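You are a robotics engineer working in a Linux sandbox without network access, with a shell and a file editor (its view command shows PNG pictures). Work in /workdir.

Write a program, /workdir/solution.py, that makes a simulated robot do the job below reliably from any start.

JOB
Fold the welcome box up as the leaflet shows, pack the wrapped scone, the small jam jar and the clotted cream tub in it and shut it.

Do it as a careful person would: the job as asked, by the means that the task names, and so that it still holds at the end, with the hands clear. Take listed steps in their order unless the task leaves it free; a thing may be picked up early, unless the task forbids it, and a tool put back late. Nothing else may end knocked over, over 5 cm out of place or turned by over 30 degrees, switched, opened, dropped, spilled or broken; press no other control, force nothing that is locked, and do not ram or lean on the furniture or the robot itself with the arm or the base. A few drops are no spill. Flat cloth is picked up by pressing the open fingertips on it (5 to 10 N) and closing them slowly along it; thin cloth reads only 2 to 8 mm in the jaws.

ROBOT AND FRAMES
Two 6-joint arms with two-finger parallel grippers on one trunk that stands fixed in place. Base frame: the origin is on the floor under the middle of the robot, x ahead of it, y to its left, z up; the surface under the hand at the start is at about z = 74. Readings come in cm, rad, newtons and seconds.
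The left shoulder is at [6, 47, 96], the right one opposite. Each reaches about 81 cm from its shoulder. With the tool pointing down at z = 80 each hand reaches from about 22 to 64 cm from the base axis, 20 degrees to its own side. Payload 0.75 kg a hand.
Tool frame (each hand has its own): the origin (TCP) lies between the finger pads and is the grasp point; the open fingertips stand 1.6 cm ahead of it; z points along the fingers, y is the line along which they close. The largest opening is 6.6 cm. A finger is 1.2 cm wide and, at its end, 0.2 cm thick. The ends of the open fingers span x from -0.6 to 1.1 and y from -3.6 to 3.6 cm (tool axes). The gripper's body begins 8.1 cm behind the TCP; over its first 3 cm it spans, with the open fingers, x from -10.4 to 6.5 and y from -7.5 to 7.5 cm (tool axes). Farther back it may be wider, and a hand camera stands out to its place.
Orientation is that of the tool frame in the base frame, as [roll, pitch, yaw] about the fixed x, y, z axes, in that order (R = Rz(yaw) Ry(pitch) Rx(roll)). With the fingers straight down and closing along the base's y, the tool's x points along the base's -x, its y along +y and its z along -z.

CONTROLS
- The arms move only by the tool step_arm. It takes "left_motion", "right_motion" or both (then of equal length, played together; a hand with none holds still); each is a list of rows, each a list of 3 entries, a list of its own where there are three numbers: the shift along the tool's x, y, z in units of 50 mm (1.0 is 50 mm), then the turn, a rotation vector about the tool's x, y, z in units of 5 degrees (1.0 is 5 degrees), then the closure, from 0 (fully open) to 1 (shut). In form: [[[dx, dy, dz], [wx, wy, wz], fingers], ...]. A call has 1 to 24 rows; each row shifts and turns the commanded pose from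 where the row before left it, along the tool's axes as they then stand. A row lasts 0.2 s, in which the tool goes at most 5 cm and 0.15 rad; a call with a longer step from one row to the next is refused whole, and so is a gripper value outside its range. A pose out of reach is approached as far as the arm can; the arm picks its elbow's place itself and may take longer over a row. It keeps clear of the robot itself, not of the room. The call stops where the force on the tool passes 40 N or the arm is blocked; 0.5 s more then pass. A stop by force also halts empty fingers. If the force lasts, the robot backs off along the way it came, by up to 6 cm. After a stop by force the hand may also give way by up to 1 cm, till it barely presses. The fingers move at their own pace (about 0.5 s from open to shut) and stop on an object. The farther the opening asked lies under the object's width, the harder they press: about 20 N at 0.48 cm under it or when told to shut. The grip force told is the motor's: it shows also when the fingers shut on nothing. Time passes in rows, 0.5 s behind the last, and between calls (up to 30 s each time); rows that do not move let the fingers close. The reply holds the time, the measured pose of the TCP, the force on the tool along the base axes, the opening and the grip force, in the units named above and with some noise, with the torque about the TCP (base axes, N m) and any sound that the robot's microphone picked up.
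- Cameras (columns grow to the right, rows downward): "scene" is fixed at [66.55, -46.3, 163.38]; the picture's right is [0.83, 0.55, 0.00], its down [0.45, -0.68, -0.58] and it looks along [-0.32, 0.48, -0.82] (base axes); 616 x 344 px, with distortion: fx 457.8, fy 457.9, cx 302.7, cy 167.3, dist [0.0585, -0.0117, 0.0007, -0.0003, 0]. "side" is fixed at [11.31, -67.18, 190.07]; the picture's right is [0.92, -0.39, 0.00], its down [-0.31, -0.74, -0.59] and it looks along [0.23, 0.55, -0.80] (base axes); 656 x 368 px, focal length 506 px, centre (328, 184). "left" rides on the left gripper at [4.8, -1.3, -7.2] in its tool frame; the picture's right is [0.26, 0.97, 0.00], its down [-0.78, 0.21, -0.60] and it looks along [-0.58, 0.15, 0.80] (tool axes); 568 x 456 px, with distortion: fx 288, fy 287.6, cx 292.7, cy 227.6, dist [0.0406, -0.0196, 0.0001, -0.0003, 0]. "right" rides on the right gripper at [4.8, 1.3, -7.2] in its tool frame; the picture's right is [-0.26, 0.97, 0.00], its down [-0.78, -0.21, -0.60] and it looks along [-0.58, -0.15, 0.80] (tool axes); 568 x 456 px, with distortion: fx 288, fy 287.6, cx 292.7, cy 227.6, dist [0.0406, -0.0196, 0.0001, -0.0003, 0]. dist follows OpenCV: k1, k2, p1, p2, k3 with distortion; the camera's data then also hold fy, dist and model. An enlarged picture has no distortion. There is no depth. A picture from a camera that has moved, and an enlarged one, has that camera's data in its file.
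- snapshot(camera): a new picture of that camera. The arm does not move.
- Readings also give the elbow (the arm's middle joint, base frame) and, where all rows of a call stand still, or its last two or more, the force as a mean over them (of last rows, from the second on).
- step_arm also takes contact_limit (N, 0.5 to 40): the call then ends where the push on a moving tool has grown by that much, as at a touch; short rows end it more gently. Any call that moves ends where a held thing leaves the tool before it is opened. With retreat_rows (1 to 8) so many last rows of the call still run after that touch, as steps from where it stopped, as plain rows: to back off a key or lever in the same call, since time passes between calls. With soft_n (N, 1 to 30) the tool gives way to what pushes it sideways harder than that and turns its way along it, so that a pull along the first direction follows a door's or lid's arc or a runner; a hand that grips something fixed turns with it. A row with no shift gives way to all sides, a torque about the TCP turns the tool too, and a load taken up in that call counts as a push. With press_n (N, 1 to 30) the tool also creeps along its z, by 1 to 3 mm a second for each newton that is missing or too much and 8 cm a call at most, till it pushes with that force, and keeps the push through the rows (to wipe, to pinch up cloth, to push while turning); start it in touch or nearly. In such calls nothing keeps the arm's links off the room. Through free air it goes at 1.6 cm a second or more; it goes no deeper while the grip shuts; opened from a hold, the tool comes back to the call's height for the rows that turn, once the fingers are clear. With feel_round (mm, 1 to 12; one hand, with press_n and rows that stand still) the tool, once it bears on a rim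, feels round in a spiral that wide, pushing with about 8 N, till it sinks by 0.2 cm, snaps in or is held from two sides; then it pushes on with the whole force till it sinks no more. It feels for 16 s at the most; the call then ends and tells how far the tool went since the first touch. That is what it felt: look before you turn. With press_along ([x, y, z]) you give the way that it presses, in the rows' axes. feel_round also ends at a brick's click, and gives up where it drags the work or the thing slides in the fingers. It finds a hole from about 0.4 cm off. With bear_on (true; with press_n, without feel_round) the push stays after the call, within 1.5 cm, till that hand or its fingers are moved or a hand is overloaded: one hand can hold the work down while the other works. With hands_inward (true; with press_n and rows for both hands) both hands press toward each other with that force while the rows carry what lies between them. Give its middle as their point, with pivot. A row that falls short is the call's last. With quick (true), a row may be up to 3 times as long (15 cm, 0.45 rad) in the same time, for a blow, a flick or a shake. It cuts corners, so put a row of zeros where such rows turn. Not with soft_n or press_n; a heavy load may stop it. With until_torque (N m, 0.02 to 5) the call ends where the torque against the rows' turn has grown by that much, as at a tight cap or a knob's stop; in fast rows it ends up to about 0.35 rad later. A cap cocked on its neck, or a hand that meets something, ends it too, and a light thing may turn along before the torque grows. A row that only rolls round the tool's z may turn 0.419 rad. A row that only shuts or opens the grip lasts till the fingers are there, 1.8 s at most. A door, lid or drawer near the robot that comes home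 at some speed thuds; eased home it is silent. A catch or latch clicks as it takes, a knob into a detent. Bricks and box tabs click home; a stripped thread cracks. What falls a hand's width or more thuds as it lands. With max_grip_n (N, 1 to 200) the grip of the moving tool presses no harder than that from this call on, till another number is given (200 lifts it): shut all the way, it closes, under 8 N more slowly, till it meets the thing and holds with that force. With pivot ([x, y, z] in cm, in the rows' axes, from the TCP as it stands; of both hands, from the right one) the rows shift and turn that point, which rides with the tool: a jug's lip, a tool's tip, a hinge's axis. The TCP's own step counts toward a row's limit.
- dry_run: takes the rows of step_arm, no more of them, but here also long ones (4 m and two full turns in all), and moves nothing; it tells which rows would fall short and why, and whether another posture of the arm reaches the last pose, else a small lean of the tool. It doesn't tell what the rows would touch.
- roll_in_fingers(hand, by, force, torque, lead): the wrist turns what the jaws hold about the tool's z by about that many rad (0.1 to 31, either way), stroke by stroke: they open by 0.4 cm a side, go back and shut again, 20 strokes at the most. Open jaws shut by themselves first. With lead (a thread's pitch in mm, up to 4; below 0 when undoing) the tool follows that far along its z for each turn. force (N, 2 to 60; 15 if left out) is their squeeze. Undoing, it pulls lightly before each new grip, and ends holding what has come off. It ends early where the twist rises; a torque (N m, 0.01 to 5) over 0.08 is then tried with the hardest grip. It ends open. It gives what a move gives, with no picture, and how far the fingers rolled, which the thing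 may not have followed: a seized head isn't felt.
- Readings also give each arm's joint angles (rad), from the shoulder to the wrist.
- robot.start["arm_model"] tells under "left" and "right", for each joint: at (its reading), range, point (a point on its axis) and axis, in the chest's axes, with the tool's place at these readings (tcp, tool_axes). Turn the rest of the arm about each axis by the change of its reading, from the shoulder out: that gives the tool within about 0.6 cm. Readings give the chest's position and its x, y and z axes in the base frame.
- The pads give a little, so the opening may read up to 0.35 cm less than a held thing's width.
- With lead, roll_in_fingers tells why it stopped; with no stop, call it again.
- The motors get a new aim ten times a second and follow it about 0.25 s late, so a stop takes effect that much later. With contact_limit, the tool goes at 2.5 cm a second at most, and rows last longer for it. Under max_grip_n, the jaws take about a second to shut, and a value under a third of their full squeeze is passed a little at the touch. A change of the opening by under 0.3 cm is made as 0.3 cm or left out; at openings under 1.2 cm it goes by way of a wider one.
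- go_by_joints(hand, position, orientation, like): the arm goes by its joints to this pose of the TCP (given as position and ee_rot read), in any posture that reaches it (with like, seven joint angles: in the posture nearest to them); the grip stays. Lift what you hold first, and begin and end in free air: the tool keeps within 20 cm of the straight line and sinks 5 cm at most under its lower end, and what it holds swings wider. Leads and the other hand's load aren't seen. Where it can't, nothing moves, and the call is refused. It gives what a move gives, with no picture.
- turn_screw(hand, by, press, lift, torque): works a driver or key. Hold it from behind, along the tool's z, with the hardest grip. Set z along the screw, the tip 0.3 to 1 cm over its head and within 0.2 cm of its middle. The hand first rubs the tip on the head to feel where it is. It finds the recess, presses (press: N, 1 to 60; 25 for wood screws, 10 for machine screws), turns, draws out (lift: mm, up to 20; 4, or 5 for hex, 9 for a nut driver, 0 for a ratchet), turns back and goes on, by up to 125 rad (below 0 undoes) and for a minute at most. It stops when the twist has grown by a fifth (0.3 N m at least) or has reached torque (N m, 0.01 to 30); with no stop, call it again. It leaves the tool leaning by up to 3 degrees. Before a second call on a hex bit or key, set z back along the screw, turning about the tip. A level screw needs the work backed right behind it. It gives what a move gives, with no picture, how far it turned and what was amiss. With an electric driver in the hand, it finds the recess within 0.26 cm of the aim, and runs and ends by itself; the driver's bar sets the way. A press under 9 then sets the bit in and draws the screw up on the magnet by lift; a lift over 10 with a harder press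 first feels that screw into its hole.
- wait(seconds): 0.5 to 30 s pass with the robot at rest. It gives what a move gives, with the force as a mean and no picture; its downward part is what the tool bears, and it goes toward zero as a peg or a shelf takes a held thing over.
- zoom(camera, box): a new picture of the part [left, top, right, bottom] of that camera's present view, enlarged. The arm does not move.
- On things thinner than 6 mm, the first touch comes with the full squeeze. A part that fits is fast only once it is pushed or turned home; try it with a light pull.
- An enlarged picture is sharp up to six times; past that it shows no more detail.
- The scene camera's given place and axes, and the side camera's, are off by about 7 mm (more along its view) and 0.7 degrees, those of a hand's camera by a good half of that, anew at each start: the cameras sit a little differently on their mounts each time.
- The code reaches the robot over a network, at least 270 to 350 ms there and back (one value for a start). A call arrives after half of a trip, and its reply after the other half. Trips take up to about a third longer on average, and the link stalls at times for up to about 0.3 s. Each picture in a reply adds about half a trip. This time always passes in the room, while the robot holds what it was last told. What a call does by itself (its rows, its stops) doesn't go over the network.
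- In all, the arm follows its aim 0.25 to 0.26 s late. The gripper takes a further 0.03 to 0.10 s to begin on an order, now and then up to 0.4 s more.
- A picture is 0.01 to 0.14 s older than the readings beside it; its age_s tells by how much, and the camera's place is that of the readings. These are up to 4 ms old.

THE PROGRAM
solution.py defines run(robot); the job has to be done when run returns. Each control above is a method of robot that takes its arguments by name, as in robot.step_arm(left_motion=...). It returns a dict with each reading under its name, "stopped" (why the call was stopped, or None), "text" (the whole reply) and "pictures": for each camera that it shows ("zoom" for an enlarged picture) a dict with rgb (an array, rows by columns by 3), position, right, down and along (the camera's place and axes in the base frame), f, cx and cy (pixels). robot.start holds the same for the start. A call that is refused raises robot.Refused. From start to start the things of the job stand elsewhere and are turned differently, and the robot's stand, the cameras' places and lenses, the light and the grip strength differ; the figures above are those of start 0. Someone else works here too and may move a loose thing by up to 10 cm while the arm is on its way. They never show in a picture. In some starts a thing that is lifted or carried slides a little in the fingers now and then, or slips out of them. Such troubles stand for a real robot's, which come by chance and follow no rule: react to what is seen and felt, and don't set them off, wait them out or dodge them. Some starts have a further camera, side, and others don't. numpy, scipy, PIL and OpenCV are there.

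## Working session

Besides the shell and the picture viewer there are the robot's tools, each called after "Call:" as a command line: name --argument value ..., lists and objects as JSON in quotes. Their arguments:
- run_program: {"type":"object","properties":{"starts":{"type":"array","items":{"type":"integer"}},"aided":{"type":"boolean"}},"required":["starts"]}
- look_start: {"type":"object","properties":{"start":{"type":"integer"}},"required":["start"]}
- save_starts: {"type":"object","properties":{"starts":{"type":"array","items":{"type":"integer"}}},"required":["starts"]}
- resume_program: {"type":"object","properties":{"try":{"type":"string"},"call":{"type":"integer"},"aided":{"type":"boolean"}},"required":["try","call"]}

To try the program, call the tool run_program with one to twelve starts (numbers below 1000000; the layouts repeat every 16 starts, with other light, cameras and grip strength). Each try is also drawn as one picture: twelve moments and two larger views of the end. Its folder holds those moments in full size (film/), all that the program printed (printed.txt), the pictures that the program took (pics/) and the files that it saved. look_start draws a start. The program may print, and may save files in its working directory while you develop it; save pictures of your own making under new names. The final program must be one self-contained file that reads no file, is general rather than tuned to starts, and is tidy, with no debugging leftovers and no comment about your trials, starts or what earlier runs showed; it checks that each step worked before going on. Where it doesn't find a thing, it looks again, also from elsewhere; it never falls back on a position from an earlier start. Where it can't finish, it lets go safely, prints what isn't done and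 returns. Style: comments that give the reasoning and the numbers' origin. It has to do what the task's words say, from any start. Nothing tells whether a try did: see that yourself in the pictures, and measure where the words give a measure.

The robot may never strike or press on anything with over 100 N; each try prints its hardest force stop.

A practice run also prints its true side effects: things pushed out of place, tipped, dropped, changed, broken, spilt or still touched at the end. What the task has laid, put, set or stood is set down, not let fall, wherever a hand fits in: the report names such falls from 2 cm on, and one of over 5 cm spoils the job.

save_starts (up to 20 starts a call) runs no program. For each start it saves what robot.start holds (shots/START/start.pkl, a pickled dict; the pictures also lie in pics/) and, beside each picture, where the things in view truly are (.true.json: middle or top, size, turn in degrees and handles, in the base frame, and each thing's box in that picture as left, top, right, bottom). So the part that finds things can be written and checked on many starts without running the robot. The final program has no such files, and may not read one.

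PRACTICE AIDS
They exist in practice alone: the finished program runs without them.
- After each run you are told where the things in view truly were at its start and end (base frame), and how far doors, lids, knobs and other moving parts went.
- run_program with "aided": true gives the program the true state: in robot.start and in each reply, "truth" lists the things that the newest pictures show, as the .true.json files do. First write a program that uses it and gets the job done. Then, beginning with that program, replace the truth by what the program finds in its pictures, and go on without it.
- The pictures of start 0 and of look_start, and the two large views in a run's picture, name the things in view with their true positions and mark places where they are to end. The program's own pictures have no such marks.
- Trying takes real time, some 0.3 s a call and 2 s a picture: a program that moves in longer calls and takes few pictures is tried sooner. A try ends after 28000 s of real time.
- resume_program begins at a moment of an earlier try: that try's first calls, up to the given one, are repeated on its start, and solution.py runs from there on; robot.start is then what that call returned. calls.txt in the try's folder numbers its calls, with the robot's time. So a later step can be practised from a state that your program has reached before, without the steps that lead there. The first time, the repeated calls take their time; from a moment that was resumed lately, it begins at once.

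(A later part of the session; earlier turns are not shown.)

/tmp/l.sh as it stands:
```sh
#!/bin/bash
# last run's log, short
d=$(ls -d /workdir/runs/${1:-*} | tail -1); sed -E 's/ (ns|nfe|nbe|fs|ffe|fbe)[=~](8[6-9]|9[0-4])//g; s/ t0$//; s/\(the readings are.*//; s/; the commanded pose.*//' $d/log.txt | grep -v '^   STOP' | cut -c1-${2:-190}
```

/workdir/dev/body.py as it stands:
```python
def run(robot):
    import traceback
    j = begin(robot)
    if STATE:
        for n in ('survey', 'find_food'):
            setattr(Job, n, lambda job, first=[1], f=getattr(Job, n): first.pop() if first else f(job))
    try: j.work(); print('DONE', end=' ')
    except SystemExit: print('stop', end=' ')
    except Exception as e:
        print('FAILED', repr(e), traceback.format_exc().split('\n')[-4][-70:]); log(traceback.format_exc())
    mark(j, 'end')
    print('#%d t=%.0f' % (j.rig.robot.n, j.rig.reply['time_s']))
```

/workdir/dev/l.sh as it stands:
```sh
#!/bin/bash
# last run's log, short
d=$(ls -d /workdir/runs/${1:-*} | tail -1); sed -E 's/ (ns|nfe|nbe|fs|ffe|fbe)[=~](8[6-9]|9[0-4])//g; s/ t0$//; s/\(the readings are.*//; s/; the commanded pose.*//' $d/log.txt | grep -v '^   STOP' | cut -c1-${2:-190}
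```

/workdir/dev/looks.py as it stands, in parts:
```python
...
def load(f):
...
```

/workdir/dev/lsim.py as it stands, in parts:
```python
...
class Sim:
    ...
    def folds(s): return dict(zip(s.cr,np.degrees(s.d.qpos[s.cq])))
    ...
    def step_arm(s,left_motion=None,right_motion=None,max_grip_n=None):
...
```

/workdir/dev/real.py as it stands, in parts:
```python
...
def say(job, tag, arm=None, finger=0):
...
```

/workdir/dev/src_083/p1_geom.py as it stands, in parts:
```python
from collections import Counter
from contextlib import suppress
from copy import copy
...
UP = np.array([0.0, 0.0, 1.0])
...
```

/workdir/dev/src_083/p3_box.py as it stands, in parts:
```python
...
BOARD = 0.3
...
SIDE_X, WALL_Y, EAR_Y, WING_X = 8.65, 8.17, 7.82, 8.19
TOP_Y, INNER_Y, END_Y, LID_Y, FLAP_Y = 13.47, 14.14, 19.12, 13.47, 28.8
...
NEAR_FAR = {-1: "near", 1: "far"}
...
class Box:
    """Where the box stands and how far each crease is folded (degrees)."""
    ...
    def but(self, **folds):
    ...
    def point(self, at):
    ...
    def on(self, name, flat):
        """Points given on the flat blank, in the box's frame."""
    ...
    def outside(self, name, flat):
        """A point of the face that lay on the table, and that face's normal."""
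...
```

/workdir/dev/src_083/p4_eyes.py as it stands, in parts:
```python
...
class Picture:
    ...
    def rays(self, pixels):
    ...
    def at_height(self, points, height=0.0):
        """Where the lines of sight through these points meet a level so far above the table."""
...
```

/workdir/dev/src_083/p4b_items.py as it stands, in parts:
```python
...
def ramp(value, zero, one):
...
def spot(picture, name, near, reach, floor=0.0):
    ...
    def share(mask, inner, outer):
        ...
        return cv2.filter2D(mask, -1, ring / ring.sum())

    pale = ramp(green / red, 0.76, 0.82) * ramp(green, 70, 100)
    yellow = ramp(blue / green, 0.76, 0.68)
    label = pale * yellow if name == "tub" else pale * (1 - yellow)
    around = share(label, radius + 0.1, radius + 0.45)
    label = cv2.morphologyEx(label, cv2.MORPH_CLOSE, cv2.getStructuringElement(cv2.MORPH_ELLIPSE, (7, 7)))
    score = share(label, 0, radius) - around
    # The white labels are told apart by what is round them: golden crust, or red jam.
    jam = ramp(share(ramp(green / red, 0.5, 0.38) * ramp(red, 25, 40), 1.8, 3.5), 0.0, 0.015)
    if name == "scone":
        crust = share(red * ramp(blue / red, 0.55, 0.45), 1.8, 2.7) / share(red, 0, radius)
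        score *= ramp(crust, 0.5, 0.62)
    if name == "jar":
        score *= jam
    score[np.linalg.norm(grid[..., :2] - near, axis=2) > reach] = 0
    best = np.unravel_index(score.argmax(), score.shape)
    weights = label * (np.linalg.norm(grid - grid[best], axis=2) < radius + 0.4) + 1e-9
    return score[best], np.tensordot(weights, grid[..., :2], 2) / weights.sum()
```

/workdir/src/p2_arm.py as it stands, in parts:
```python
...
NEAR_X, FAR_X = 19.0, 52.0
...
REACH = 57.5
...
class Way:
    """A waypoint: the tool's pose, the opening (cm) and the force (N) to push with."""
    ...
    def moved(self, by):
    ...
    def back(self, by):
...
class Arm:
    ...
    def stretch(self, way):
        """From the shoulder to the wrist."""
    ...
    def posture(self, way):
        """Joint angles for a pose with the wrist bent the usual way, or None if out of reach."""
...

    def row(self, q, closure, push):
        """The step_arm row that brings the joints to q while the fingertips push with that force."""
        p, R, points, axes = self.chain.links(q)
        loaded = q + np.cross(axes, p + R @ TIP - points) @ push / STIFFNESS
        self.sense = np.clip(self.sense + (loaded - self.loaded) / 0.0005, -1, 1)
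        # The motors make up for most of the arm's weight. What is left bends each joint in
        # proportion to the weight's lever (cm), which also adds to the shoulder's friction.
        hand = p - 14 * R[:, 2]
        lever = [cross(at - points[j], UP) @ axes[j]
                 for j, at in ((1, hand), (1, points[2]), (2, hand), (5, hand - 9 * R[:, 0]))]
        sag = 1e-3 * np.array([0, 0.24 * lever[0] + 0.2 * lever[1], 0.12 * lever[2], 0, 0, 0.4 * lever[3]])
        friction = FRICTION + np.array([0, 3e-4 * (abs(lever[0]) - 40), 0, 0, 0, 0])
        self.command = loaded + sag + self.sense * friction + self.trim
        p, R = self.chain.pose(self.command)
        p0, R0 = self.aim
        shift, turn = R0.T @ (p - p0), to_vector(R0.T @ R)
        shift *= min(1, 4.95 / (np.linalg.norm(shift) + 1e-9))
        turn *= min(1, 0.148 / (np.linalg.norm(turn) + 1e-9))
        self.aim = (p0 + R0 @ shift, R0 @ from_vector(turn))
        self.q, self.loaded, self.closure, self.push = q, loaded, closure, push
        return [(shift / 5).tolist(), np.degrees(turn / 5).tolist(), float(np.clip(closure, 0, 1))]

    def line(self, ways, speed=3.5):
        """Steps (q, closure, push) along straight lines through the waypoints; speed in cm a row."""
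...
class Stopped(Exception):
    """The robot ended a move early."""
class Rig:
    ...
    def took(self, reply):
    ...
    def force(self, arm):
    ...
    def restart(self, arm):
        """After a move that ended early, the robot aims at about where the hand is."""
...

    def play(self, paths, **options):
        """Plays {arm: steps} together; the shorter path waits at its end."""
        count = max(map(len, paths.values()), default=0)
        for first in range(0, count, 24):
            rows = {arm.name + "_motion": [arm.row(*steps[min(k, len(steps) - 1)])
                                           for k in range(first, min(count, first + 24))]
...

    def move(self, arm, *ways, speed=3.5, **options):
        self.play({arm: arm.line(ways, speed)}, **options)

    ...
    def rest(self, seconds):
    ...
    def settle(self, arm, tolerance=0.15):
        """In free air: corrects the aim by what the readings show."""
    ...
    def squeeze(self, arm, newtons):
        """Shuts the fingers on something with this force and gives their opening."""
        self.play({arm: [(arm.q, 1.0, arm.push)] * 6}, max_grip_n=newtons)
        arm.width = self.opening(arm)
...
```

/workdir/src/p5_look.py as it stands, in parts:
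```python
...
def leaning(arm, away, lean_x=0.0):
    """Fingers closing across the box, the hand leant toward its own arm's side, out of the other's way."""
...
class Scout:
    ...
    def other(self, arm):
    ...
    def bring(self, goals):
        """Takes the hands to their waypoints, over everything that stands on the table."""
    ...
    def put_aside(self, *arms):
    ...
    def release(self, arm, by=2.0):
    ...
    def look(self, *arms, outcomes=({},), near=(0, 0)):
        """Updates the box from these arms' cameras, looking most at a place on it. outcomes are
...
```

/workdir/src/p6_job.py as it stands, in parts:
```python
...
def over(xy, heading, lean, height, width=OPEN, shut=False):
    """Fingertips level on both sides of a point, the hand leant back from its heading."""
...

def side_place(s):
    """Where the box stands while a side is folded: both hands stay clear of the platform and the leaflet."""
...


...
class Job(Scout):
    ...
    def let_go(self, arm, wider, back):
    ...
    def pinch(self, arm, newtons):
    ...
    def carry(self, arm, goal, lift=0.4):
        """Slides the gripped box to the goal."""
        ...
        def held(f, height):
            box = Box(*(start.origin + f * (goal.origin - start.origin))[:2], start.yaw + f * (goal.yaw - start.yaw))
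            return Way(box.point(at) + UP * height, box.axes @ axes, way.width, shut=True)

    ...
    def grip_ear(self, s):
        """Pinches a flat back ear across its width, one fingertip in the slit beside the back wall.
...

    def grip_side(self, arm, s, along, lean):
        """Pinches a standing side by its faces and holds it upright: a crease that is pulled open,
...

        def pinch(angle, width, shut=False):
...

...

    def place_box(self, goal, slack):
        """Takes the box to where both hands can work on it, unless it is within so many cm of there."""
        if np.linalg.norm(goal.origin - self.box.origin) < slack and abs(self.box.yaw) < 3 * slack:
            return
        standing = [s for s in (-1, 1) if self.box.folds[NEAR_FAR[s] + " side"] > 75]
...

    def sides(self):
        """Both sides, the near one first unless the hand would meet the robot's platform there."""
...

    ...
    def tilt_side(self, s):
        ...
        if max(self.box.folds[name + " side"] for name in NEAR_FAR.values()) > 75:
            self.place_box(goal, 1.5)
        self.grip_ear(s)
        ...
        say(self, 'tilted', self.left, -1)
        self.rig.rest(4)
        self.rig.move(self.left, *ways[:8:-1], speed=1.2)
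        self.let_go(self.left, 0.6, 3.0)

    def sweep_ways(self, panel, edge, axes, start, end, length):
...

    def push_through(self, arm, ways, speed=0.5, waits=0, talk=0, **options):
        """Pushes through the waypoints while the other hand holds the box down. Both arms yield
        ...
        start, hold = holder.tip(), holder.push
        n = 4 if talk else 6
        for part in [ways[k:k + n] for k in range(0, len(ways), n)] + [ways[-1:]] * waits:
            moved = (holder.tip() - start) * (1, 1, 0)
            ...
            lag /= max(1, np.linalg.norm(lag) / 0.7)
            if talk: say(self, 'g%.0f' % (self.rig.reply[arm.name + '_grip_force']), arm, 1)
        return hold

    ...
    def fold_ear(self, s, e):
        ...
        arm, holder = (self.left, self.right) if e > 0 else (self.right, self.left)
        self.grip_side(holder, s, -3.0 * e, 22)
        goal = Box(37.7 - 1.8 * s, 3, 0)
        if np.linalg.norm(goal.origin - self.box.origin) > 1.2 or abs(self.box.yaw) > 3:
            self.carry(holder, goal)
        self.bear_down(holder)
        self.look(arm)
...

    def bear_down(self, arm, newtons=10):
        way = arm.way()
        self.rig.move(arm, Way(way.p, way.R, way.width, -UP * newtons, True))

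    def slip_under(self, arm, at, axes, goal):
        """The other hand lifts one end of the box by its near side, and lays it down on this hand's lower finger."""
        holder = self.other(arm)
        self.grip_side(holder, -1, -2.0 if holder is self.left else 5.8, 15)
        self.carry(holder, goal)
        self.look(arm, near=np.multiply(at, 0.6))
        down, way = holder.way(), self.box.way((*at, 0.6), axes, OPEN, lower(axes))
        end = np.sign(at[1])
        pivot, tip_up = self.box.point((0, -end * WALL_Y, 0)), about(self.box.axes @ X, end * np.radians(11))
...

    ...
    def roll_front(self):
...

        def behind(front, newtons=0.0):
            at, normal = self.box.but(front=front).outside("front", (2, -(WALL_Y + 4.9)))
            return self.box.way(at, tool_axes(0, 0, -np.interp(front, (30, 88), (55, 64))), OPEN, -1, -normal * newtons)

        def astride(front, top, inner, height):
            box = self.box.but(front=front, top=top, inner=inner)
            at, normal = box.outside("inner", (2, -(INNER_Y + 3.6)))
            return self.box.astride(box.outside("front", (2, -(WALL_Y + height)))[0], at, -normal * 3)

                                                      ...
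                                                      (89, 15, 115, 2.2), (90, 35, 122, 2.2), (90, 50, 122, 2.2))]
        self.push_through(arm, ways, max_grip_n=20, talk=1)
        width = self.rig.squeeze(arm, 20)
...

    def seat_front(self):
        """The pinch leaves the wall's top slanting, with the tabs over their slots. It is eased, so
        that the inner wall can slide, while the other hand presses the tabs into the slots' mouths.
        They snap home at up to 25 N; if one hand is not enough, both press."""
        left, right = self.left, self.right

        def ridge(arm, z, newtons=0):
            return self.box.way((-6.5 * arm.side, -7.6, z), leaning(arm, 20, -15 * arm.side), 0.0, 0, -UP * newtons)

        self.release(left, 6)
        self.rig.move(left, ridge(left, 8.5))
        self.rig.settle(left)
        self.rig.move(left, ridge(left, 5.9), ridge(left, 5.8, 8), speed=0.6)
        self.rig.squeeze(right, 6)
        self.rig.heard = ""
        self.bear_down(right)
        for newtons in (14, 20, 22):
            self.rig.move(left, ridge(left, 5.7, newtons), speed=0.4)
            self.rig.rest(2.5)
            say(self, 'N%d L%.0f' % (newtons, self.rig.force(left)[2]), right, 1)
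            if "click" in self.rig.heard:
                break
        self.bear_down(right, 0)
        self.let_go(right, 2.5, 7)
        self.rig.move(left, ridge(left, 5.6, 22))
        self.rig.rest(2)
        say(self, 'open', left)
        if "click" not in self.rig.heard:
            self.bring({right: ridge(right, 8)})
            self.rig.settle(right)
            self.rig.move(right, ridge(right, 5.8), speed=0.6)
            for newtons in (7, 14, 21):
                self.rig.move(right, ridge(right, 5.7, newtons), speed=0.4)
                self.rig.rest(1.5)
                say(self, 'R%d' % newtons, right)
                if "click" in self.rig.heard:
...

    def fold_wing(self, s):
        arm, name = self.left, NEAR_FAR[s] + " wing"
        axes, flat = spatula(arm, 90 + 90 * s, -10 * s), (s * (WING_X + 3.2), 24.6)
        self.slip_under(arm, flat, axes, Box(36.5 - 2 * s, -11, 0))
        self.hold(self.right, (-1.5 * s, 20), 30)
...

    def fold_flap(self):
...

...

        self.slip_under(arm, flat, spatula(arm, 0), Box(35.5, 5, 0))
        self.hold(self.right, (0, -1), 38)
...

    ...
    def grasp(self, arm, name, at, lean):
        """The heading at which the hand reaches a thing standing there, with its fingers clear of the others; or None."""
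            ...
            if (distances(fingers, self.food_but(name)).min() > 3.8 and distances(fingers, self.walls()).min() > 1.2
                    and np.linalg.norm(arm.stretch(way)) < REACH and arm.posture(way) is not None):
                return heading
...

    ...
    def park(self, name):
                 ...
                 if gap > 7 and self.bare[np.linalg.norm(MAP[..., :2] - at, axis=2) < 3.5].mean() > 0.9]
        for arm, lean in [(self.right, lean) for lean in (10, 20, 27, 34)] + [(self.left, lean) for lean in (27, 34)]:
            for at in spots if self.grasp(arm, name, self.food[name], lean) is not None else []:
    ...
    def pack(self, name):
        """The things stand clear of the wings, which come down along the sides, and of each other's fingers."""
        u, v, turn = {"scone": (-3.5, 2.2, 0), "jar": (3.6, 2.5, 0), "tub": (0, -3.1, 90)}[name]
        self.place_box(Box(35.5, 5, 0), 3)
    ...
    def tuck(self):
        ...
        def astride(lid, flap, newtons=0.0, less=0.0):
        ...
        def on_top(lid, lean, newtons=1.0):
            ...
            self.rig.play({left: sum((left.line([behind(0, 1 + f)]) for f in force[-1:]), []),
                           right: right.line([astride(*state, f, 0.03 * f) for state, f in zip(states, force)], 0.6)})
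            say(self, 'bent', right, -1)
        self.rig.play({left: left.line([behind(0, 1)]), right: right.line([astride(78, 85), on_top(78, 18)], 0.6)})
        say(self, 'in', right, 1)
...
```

```bash
cd /workdir; echo == 10; dev/l.sh 083_start10 260 | awk '/lock the front/{p=1} /fold the far wing/{exit} p' | grep -v " g[0-9] " | head -24; grep "#446" runs/083_start10/log.txt | cut -c1-400; echo == 2;  dev/l.sh 083_start2 200 | grep -E "N14|N20|open |click|in the box|tilted"; dev/l.sh 083_start10 200 | grep -E "in the box|tilted"; ls runs/083_start15/film; ls runs/083_start4/pics/*.png | tail -22 | xargs -n1 basename | tr '\n' ' '
```

```text
== 10
[411 t=920] lock the front
  #418 look 0.73 err(0.35 0.09 0.1) 
  #430 g16 tip[2.48, -6.74, 2.45] F[-7, -7, 4] w1.55 box(37.6 -5.7 0.6) front=91 top=31 inner=133
  #431 squeezed tip[2.48, -7.1, 2.45] F[-10, -9, 4] w1.18 box(37.6 -5.7 0.6) front=91 top=43 inner=128
  #439 N14 L23 tip[2.24, -7.4, 1.53] F[1, -4, 9] w0.89 box(37.8 -5.8 0.9) front=90 top=69 inner=111
   SOUND heard: click, click
  #441 N20 L28 tip[2.2, -7.42, 1.4] F[4, -1, 6] w0.93 box(37.8 -5.8 0.9) front=90 top=81 inner=100
  #445 open tip[-6.46, -7.59, 6.09] F[-4, 9, 2] w0.00 box(37.7 -5.8 0.9) front=90 top=84 inner=95
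  #446 ! left hand out of reach, approached as far as the arm can: row 3 (row 3: the arm would meet the other arm; short by 0.5 cm and 0.017 rad) 
  #455 look 0.69 err(0.20 0.16 0.9) top+6 inner-9
  => box(37.7 -5.8 0.9) front=90 top=84 inner=95
[455 t=1014] fold the near wing
  #463 look 0.71 err(0.10 -0.14 0.1) top+6 inner-5
  #475 ! stopped in row 2 (right hand): the force on the tool passed its limit at 40 N 
  #485 look 0.76 err(0.10 0.08 0.2) top+6 inner-5
  => box(39.5 -10.6 1.9) front=90 top=84 inner=95 nw=11
[485 t=1072] fold the near wing
  #493 look 0.64 err(-0.05 -0.06 0.1) top+6 inner-5
  #524 look 0.66 err(0.13 0.07 -0.2) top+6 inner-5 nw-7
  => box(38.6 -11.6 0.6) front=90 top=84 inner=95 nw=103
  #446 ! left hand out of reach, approached as far as the arm can: row 3 (row 3: the arm would meet the other arm; short by 0.5 cm and 0.017 rad) 
== 2
  #125 tilted tip[8.77, 9.63, 0.29] F[1, -1, 4] w4.65 box(35.4 4.9 0.7) fs=47 fbe=5
  #180 tilted tip[-8.67, 9.85, 0.59] F[-10, 9, 6] w4.67 box(39.8 5.2 0.4) ns=50 nbe=16 ffe~-43 fbe=-43
  #453 N14 L23 tip[1.66, -7.35, 1.53] F[5, 2, 9] w0.90 box(37.9 -5.7 1.7) front=90 top=71 inner=109
   SOUND heard: click, click
  #455 N20 L26 tip[1.62, -7.36, 1.36] F[4, 1, 7] w0.91 box(37.9 -5.7 1.6) front=90 top=84 inner=97
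  #459 open tip[-6.98, -7.55, 5.63] F[-1, -5, 31] w0.00 box(37.8 -5.8 1.4) front=90 top=88 inner=91
  #602 scone in the box 0.53 off [-0.  -0.2] 
  #640 tub in the box 0.97 off [ 0.  -0.1] 
  #106 tilted tip[-8.75, 9.48, 0.57] F[-13, 11, 4] w4.66 box(39.5 4.9 -0.2) ns=48 nbe=11
  #225 tilted tip[8.49, 9.46, 0.62] F[3, -2, 3] w4.59 box(35.0 5.8 -4.4) nfe~-42 nbe=-42 fs=60 fbe=20
  #613 scone in the box 0.61 off [-0.   0.1] 
00_0s.png
01_21s.png
02_58s.png
03_87s.png
04_113s.png
05_144s.png
06_208s.png
07_263s.png
08_332s.png
09_412s.png
10_569s.png
11_664s.png
766_right.png 772_right.png 774_right.png 776_right.png 778_right.png 781_left.png 783_left.png 786_right.png 790_left.png 805_right.png 815_right.png 821_right.png 823_right.png 825_right.png 828_left.png 831_right.png 834_right.png 845_right.png 853_left.png 867_right.png 889_left.png 892_right.png 
```

```bash
cd /workdir; python3 dev/mont.py 3 330 1.0 runs/083_start4/pics/{766,815,845,867}_right.png runs/083_start4/pics/{889_left,892_right}.png
```

```text
(no output)
```

View /tmp/a.png

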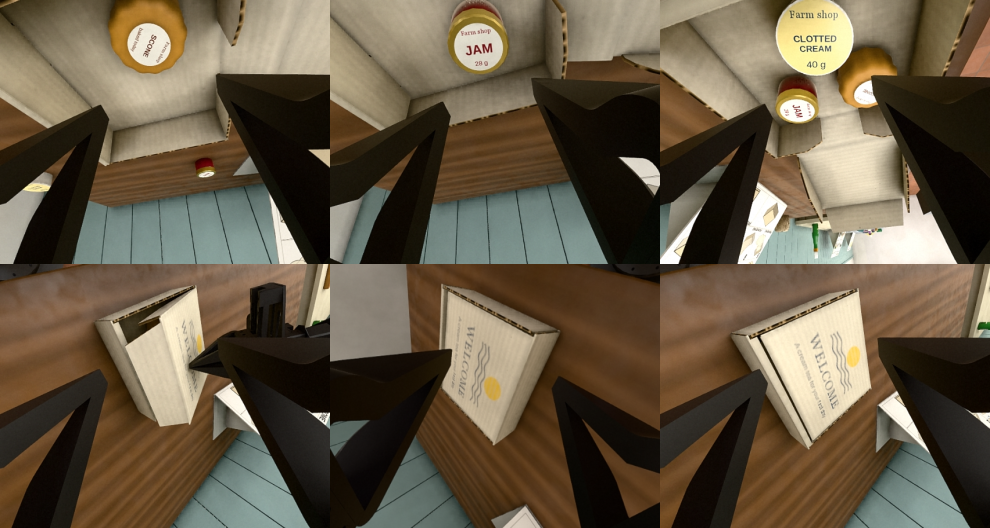

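```bash
cd /workdir; cat > /tmp/sp2.py <<'E'
import sys,glob,pickle,json,numpy as np,cv2,re
src=''.join(open(f).read() for f in sorted(glob.glob('/workdir/src/p[1-4]*.py')))
src=src.replace("    # The white labels are told","    raw = score.copy()\n    # The white labels are told").replace("    weights = label * (np","    b=np.unravel_index((raw*(np.linalg.norm(grid[..., :2] - near, axis=2) < reach)).argmax(), raw.shape); DBG[:]=[raw[b], share(ramp(green / red, 0.5, 0.38) * ramp(red, 25, 40), 1.8, 3.5)[b], (share(red * ramp(blue / red, 0.55, 0.45), 1.8, 2.7) / share(red, 0, radius))[b], share(ramp(blue / red, 0.55, 0.45), 2.2, 2.7)[b]]\n    weights = label * (np")
G={'DBG':[]}; exec(compile(src,'s','exec'),G)
for n,nm in (('083_start4/pics/766','scone'),('083_start4/pics/815','jar'),('080_start5/pics/573','scone'),('080_start5/pics/587','jar'),('080_start5/pics/564','scone'),('080_start5/pics/577','jar')):
    j=json.load(open(f'/workdir/runs/{n}_right.json')); j['rgb']=cv2.imread(f'/workdir/runs/{n}_right.png')[...,::-1]
    P=G['Picture'](j); c=P.at_height(P.p+P.rays([(284,110)])[0],3.3)[:2]
    for k in ('scone','jar'):
        s=G['spot'](P,k,c,3,0.3)[0]; print(n[-3:],nm,'as',k,round(float(s),2),np.round(G['DBG'],3))
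E
python3 /tmp/sp2.py
```

```text
766 scone as scone 0.66 [0.976 0.    0.535 0.54 ]
766 scone as jar 0.0 [0.838 0.    0.585 0.561]
815 jar as scone 0.0 [0.544 0.009 0.24  0.239]
815 jar as jar 0.53 [0.906 0.008 0.278 0.167]
573 scone as scone 0.88 [0.887 0.    0.619 0.692]
573 scone as jar 0.0 [0.908 0.    0.594 0.612]
587 jar as scone 0.0 [0.488 0.018 0.259 0.378]
587 jar as jar 0.98 [0.979 0.018 0.361 0.335]
564 scone as scone 0.95 [0.953 0.    0.709 1.   ]
564 scone as jar 0.0 [0.782 0.    0.777 1.   ]
577 jar as scone 0.02 [0.518 0.05  0.374 0.842]
577 jar as jar 1.0 [0.997 0.066 0.46  0.899]
```

```bash
cd /workdir; python3 - <<'E'
def sub(p,a,b):
    s=open(p).read(); assert s.count(a)==1,(p,a,s.count(a)); open(p,'w').write(s.replace(a,b))
sub('src/p4b_items.py','''    jam = ramp(share(ramp(green / red, 0.5, 0.38) * ramp(red, 25, 40), 1.8, 3.5), 0.0, 0.015)
    if name == "scone":
        crust = share(red * ramp(blue / red, 0.55, 0.45), 1.8, 2.7) / share(red, 0, radius)
        score *= ramp(crust, 0.5, 0.62)
    if name == "jar":
        score *= jam
''','''    if name == "scone":
        score *= ramp(share(red * ramp(blue / red, 0.55, 0.45), 1.8, 2.7) / share(red, 0, radius), 0.40, 0.54)
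    if name == "jar":
        score *= ramp(share(ramp(green / red, 0.5, 0.38) * ramp(red, 25, 40), 1.8, 3.5), 0.0, 0.008)
''')
E
cat > /tmp/sp3.py <<'E'
import sys,glob,pickle,json,numpy as np,cv2,re
G={}; exec(compile(''.join(open(f).read() for f in sorted(glob.glob('/workdir/src/p[1-4]*.py'))),'s','exec'),G)
N={'scone':'wrapped scone','jar':'small jam jar','tub':'clotted cream tub'}; T={k:[] for k in N}; F={k:[] for k in N}
for d in sorted(glob.glob('/workdir/runs/08[03]_start*')):
    st=sorted(glob.glob(d+'/state_*.pkl'),key=lambda f:int(f.split('_')[-1][:-4]))[0]; n,truth,_=pickle.load(open(st,'rb'))
    for f in sorted(glob.glob(d+'/pics/*t.json'))[2:34:2]:
        if int(f.split('/')[-1][:3])>n+8: continue
        j=json.load(open(f)); j['rgb']=cv2.imread(f[:-4]+'png')[...,::-1]; P=G['Picture'](j)
        for k in N:
            s,at=G['spot'](P,k,(48,-10),26)
            ok=N[k] in truth and np.linalg.norm(at-truth[N[k]]['centre'][:2])<6
            (T if ok else F)[k].append((round(float(s),2),f[14:-5]))
for k in N: print(k,len(T[k]),np.percentile([s for s,_ in T[k]],[10,50,90]),sorted(F[k])[-4:])
E
python3 /tmp/sp2.py | cut -c1-26 | paste - - ; python3 /tmp/sp3.py
```

```text
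766 scone as scone 0.97 [0	766 scone as jar 0.0 [0.83
815 jar as scone 0.0 [0.54	815 jar as jar 0.91 [0.906
573 scone as scone 0.89 [0	573 scone as jar 0.0 [0.90
587 jar as scone 0.0 [0.48	587 jar as jar 0.98 [0.979
564 scone as scone 0.95 [0	564 scone as jar 0.0 [0.78
577 jar as scone 0.17 [0.5	577 jar as jar 1.0 [0.997 
scone 43 [0.16  0.76  0.994] [(0.46, '083_start2/pics/029_left'), (0.56, '080_start5/pics/005_left'), (0.89, '080_start1/pics/030_left'), (0.91, '080_start1/pics/005_left')]
jar 40 [0.076 0.61  0.941] [(0.22, '080_start5/pics/030_left'), (0.34, '080_start5/pics/020_left'), (0.36, '083_start15/pics/029_left'), (0.46, '083_start15/pics/049_right')]
tub 35 [0.274 0.63  0.85 ] [(0.23, '080_start5/pics/030_left'), (0.24, '080_start1/pics/041_right'), (0.24, '080_start5/pics/005_left'), (0.31, '080_start1/pics/010_left')]
```

```bash
cd /workdir; cat > /tmp/sp4.py <<'E'
exec(open('/tmp/sp2.py').read().split("for n,nm in")[0])
for n in ('080_start1/pics/030_left','080_start1/pics/005_left','080_start5/pics/005_left','083_start2/pics/029_left'):
    j=json.load(open(f'/workdir/runs/{n}.json')); j['rgb']=cv2.imread(f'/workdir/runs/{n}.png')[...,::-1]; P=G['Picture'](j)
    s,at=G['spot'](P,'scone',(48,-10),26); G['spot'](P,'scone',at,1); print(n,round(float(s),2),at.round(1),np.round(G['DBG'],3),'dist %.0f'%np.linalg.norm(P.p-(*at,77)),'el %.0f'%np.degrees(np.arcsin((P.p[2]-77)/np.linalg.norm(P.p-(*at,77)))))
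E
python3 /tmp/sp4.py
```

```text
080_start1/pics/030_left 0.89 [50.2 -8.8] [0.895 0.    0.652 1.   ] dist 57 el 26
080_start1/pics/005_left 0.91 [49.  -9.1] [0.912 0.    0.622 0.926] dist 60 el 23
080_start5/pics/005_left 0.56 [ 65.7 -22.4] [0.572 0.    0.535 0.736] dist 75 el 18
083_start2/pics/029_left 0.46 [ 42.2 -27. ] [0.534 0.    0.456 0.406] dist 73 el 17
```

```bash
cd /workdir; python3 - <<'E'
def sub(p,a,b,n=1):
    s=open(p).read(); assert s.count(a)==n,(p,a,s.count(a)); open(p,'w').write(s.replace(a,b))
def cut(p,a,b,new):
    s=open(p).read(); i=s.index(a); j=s.index(b,i); open(p,'w').write(s[:i]+new+s[j:])
A='src/p2_arm.py'; J='src/p6_job.py'
sub('src/p1_geom.py','from collections import Counter\n','import re\nfrom collections import Counter\n')
cut(A,'    def play(self','    def move(self','''    def play(self, paths, loose=False, **options):
        """Plays {arm: steps} together; the shorter path waits at its end. The robot stops when a thing
        leaves the fingers. Where they only bend card between them (loose), the move goes on from there."""
        first, count = 0, max(map(len, paths.values()), default=0)
        while first < count:
            rows = {arm.name + "_motion": [arm.row(*steps[min(k, len(steps) - 1)])
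                                           for k in range(first, min(count, first + 24))]
                    for arm, steps in paths.items()}
            try:
                reply = self.took(self.robot.step_arm(**rows, **options))
            except self.robot.Refused as refusal:
                reply = {"stopped": str(refusal)}
            short = [f"{key}: {reply[key]}" for key in reply if "out of reach" in key]
            if reply["stopped"] or short:
                for arm in self.arms if reply["stopped"] else paths:
                    self.restart(arm)
                slipped = re.search(r"row (\\d+).*held thing left", reply["stopped"] or "")
                if not (loose and slipped):
                    raise Stopped(reply["stopped"] or short[0])
                first += max(1, int(slipped[1]) - 1)
            else:
                first += 24

''')
sub(J,'self.push_through(arm, ways, max_grip_n=20, talk=1)','self.push_through(arm, ways, max_grip_n=20, loose=True)')
sub(J,'''            at, normal = self.box.but(front=front).outside("front", (2, -(WALL_Y + 4.9)))''','''            at, normal = self.box.but(front=front).outside("front", (2.4, -(WALL_Y + 4.9)))''')
sub(J,'''box.outside("inner", (2, -(INNER_Y + 3.6)))
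            return self.box.astride(box.outside("front", (2, -(WALL_Y''','''box.outside("inner", (2.4, -(INNER_Y + 3.6)))
            return self.box.astride(box.outside("front", (2.4, -(WALL_Y''')
cut(J,'    def seat_front(self):','    def fold_wing(self','''    def seat_front(self):
        """The pinch leaves the wall's top slanting, with the tabs over their slots. It is eased and drawn
        down, so that the inner wall can slide, while the other hand presses the tabs into the slots.
        They take up to 25 N, and the top crease some more, so in the end both hands press."""
        left, right = self.left, self.right

        def ridge(arm, z, newtons=0):
            return self.box.way((-6.9 * arm.side, -7.6, z), leaning(arm, 20, -17 * arm.side), 0.0, 0, -UP * newtons)

        def press(newtons, *arms):
            self.rig.play({arm: arm.line([ridge(arm, 5.7, newtons)], 0.4) for arm in arms}, loose=True)
            self.rig.rest(2.5)
            say(self, 'N%d L%.0f' % (newtons, self.rig.force(left)[2]), right, 1)

        self.release(left, 6)
        self.rig.move(left, ridge(left, 8.5))
        self.rig.settle(left)
        self.rig.move(left, ridge(left, 5.9), ridge(left, 5.8, 8), speed=0.6, loose=True)
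        self.rig.squeeze(right, 6)
        self.rig.heard = ""
        self.bear_down(right)
        for newtons in (14, 20, 22):
            if "click" not in self.rig.heard:
                press(newtons, left)
        self.bear_down(right, 0)
        self.let_go(right, 2.0, 5.5)
        self.rig.move(right, right.way().moved(self.box.axes @ (3, -1, 2)))
        self.bring({right: ridge(right, 8)})
        self.rig.settle(right)
        self.rig.move(right, ridge(right, 5.8), speed=0.6)
        press(20, left, right)
        self.release(right, 3)
        self.release(left, 3)

''')
sub(J,'''        self.rig.move(arm, Way(way.p, way.R, way.width, -UP * newtons, True))''','''        self.rig.move(arm, Way(way.p, way.R, way.width, -UP * newtons, True), loose=True)''')
sub(A,'''[(arm.q, 1.0, arm.push)] * 6}, max_grip_n=newtons)''','''[(arm.q, 1.0, arm.push)] * 6}, loose=True, max_grip_n=newtons)''')
sub(J,'Box(35.5, 5, 0)','LID_PLACE',3)
sub(J,'self.place_box(LID_PLACE, 3)','self.place_box(LID_PLACE, 2.5)',2)
sub(J,'''def side_place(s):''','''# Where the box stands while its lid is worked on and it is packed: both hands reach all of it.
LID_PLACE = Box(35.5, 3.5, 0)


def side_place(s):''')
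sub(J,'"jar": (3.6, 2.5, 0)','"jar": (3.6, 2.5, 38)')
sub(J,'[(self.right, lean) for lean in (10, 20, 27, 34)] + [(self.left, lean) for lean in (27, 34)]','[(self.right, lean) for lean in (10, 20, 27, 34, 42)] + [(self.left, lean) for lean in (27, 34, 42)]')
sub(J,'''            box = Box(*(start.origin + f * (goal.origin - start.origin))[:2], start.yaw + f * (goal.yaw - start.yaw))
''','''            # It is drawn near and turned before it goes far sideways, lest it sweep things off the table's far side.
            early = min(1, 2 * f)
            box = Box(*(start.origin + (early, f, 0) * (goal.origin - start.origin))[:2], start.yaw + early * (goal.yaw - start.yaw))
''')
sub(J,'''        self.rig.rest(4)
        self.rig.move(self.left, *ways[:8:-1], speed=1.2)
        self.let_go(self.left, 0.6, 3.0)
''','''        self.rig.rest(4)
        self.let_go(self.left, 0.8, 3.0)
        say(self, 'free')
''')
cut(J,'    def grip_side(self','    def sides(self','''    def on_side(self, arm, s, along, lean, angle, width, shut=False):
        name = NEAR_FAR[s] + " side"
        return self.box.way(self.box.but(**{name: angle}).on(name, (s * 11.5, along, BOARD / 2)),
                            leaning(arm, lean, s * (90 - angle)), width, shut=shut)

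    def grip_side(self, arm, s, along, lean):
        """Pinches a standing side by its faces and holds it upright: a crease that is pulled open,
        if only by the box's weight, stays open."""
        name = NEAR_FAR[s] + " side"
        way = self.on_side(arm, s, along, lean, self.box.folds[name], 3.0)
        self.put_aside(self.other(arm))
        self.bring({arm: way.back(4.0)})
        self.rig.move(arm, way, speed=1.5)
        self.rig.move(arm, self.on_side(arm, s, along, lean, 90, self.pinch(arm, 12), True), speed=1.0)
        self.box = self.box.but(**{name: min(90.5, self.box.folds[name] + 1)})

    def place_box(self, goal, slack):
        """Takes the box to where both hands can work on it, unless it is within so many cm of there."""
        if np.linalg.norm(goal.origin - self.box.origin) < slack and abs(self.box.yaw) < 3 * slack:
            return
        grips = [(arm, s, 2 * arm.side, lean) for lean in (15, 30) for s in (-1, 1) for arm in self.rig.arms
                 if self.box.folds[NEAR_FAR[s] + " side"] > 75 and self.box.point((s * SIDE_X, 0, 0))[0] > NEAR_X + 5]
        grip = next((grip for grip in grips if all(grip[0].reaches(self.on_side(*grip, 90, 3.0).back(by)) for by in (0, 7))), None)
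        if grip:
            self.grip_side(*grip)
        else:
            self.grip_ear(min(self.sides(), key=lambda s: self.box.folds[NEAR_FAR[s] + " side"] > 12))
        arm = grip[0] if grip else self.left
        self.carry(arm, goal)
        self.let_go(arm, 2.5 if grip else 0.6, 4)
        self.look(arm)

''')
sub(A,'''    def row(self''','''    def reaches(self, way):
        return np.linalg.norm(self.stretch(way)) < REACH and self.posture(way) is not None

    def row(self''')
sub(J,'''                    and np.linalg.norm(arm.stretch(way)) < REACH and arm.posture(way) is not None):''','''                    and arm.reaches(way)):''')
sub(J,'''        self.grip_side(holder, s, -3.0 * e, 22)
        goal = Box(37.7 - 1.8 * s, 3, 0)
''','''        goal = Box(37.7 - 1.8 * s, 3, 0)
        self.place_box(goal, 6, 8)
        self.grip_side(holder, s, -3.0 * e, 22)
''')
sub(J,'''    def place_box(self, goal, slack):
        """Takes the box to where both hands can work on it, unless it is within so many cm of there."""
        if np.linalg.norm(goal.origin - self.box.origin) < slack and abs(self.box.yaw) < 3 * slack:
''','''    def place_box(self, goal, slack, turn=7):
        """Takes the box to where both hands can work on it, unless it is within so many cm and degrees of there."""
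        if np.linalg.norm(goal.origin - self.box.origin) < slack and abs(self.box.yaw) < turn:
''')
sub(J,'self.place_box(goal, 6, 8)','self.place_box(goal, 6)')
sub(J,'self.place_box(goal, 1.5)','self.place_box(goal, 1.5, 4.5)')
sub(J,'''        holder = self.other(arm)
        self.grip_side(holder, -1, -2.0 if holder is self.left else 5.8, 15)
''','''        holder = self.other(arm)
        grip = (holder, -1, -2.0 if holder is self.left else 5.8, 15)
        if self.box.origin[0] < 33 or not all(holder.reaches(self.on_side(*grip, 90, 3.0).back(by)) for by in (0, 7)):
            self.place_box(goal, 0)
        self.grip_side(*grip)
''')
sub(J,'Box(36.5 - 2 * s, -11, 0)','Box(36.5 - 2 * s, -12.5, 0)')
sub(J,'''right: right.line([astride(*state, f, 0.03 * f) for state, f in zip(states, force)], 0.6)})''','''right: right.line([astride(*state, f, 0.03 * f) for state, f in zip(states, force)], 0.6)}, loose=True)''')
sub(J,'''right: right.line([astride(78, 85), on_top(78, 18)], 0.6)})''','''right: right.line([astride(78, 85), on_top(78, 18)], 0.6)}, loose=True)''')
sub(J,'''waits=0, talk=0, **options''','''waits=0, **options''')
sub(J,'''        n = 4 if talk else 6
        for part in [ways[k:k + n] for k in range(0, len(ways), n)]''','''        for part in [ways[k:k + 6] for k in range(0, len(ways), 6)]''')
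sub(J,'''            if talk: say(self, 'g%.0f' % (self.rig.reply[arm.name + '_grip_force']), arm, 1)
''','')
E
cat > /tmp/reach.py <<'E'
import glob,pickle,numpy as np
G={}; exec(compile(''.join(open(f).read() for f in sorted(glob.glob('/workdir/src/p[1-7]*.py'))),'s','exec'),G); globals().update(G)
class R: start=pickle.load(open('/workdir/shots/5/start.pkl','rb'))
j=Job(R); L,Rr=j.rig.arms
for xy in ((37.5,-6),(38.5,-12.5),(34.5,-12.5),(35.5,3.5),(39.5,3),(35.9,3),(39,5),(35.5,5)):
    j.box=Box(*xy,0); out=[]
    for g in ((L,-1,-2,15),(Rr,-1,5.8,15),(L,-1,2,15),(Rr,-1,-2,15)):
        out.append([round(float(np.linalg.norm(g[0].stretch(j.on_side(*g,90,3).back(b)))),1)*(1 if g[0].posture(j.on_side(*g,90,3).back(b)) is not None else -1) for b in (0,7)])
    print(xy,out)
for dy in (0,2.5):
  j.box=Box(35.5,3.5+dy,0)
  print([round(float(np.linalg.norm(Rr.stretch(over(j.box.point((u,v,0))[:2],t,20,1.4+h)))),1) for u,v,t in((-3.5,2.2,0),(3.6,2.5,38),(0,-3.1,90)) for h in (0,6.5)])
j.box=Box(35.5,3.5,0); j.food={'tub':np.array([65.6,-10.])}; print([(l,j.grasp(Rr,'tub',j.food['tub'],l)) for l in (27,34,42)])
E
python3 /tmp/reach.py
```

```text
(37.5, -6) [[54.2, 53.2], [46.9, 46.1], [50.6, 49.7], [40.3, 39.7]]
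(38.5, -12.5) [[-60.5, 59.5], [41.9, 41.3], [56.9, 55.9], [35.8, 35.5]]
(34.5, -12.5) [[59.1, 58.0], [39.8, 39.1], [55.3, 54.3], [33.3, 32.9]]
(35.5, 3.5) [[44.8, 44.0], [54.6, 53.6], [41.3, 40.6], [47.5, 46.6]]
(39.5, 3) [[47.2, 46.5], [55.8, 54.8], [43.9, 43.2], [48.9, 48.1]]
(35.9, 3) [[45.4, 44.6], [54.3, 53.3], [41.9, 41.3], [47.2, 46.4]]
(39, 5) [[45.3, 44.5], [57.4, 56.4], [42.0, 41.4], [50.4, 49.6]]
(35.5, 5) [[43.5, 42.7], [56.0, 54.9], [40.0, 39.4], [48.8, 47.9]]
[56.0, 56.3, 55.8, 56.2, 49.9, 50.3]
[58.3, 58.7, 58.0, 58.4, 52.0, 52.3]
[(27, None), (34, None), (42, np.float64(31.832232391856863))]
```

```bash
cd /workdir; python3 dev/build.py dev/body.py; rm -rf dev/src_084; cp -r src dev/src_084
```

```text
(no output)
```

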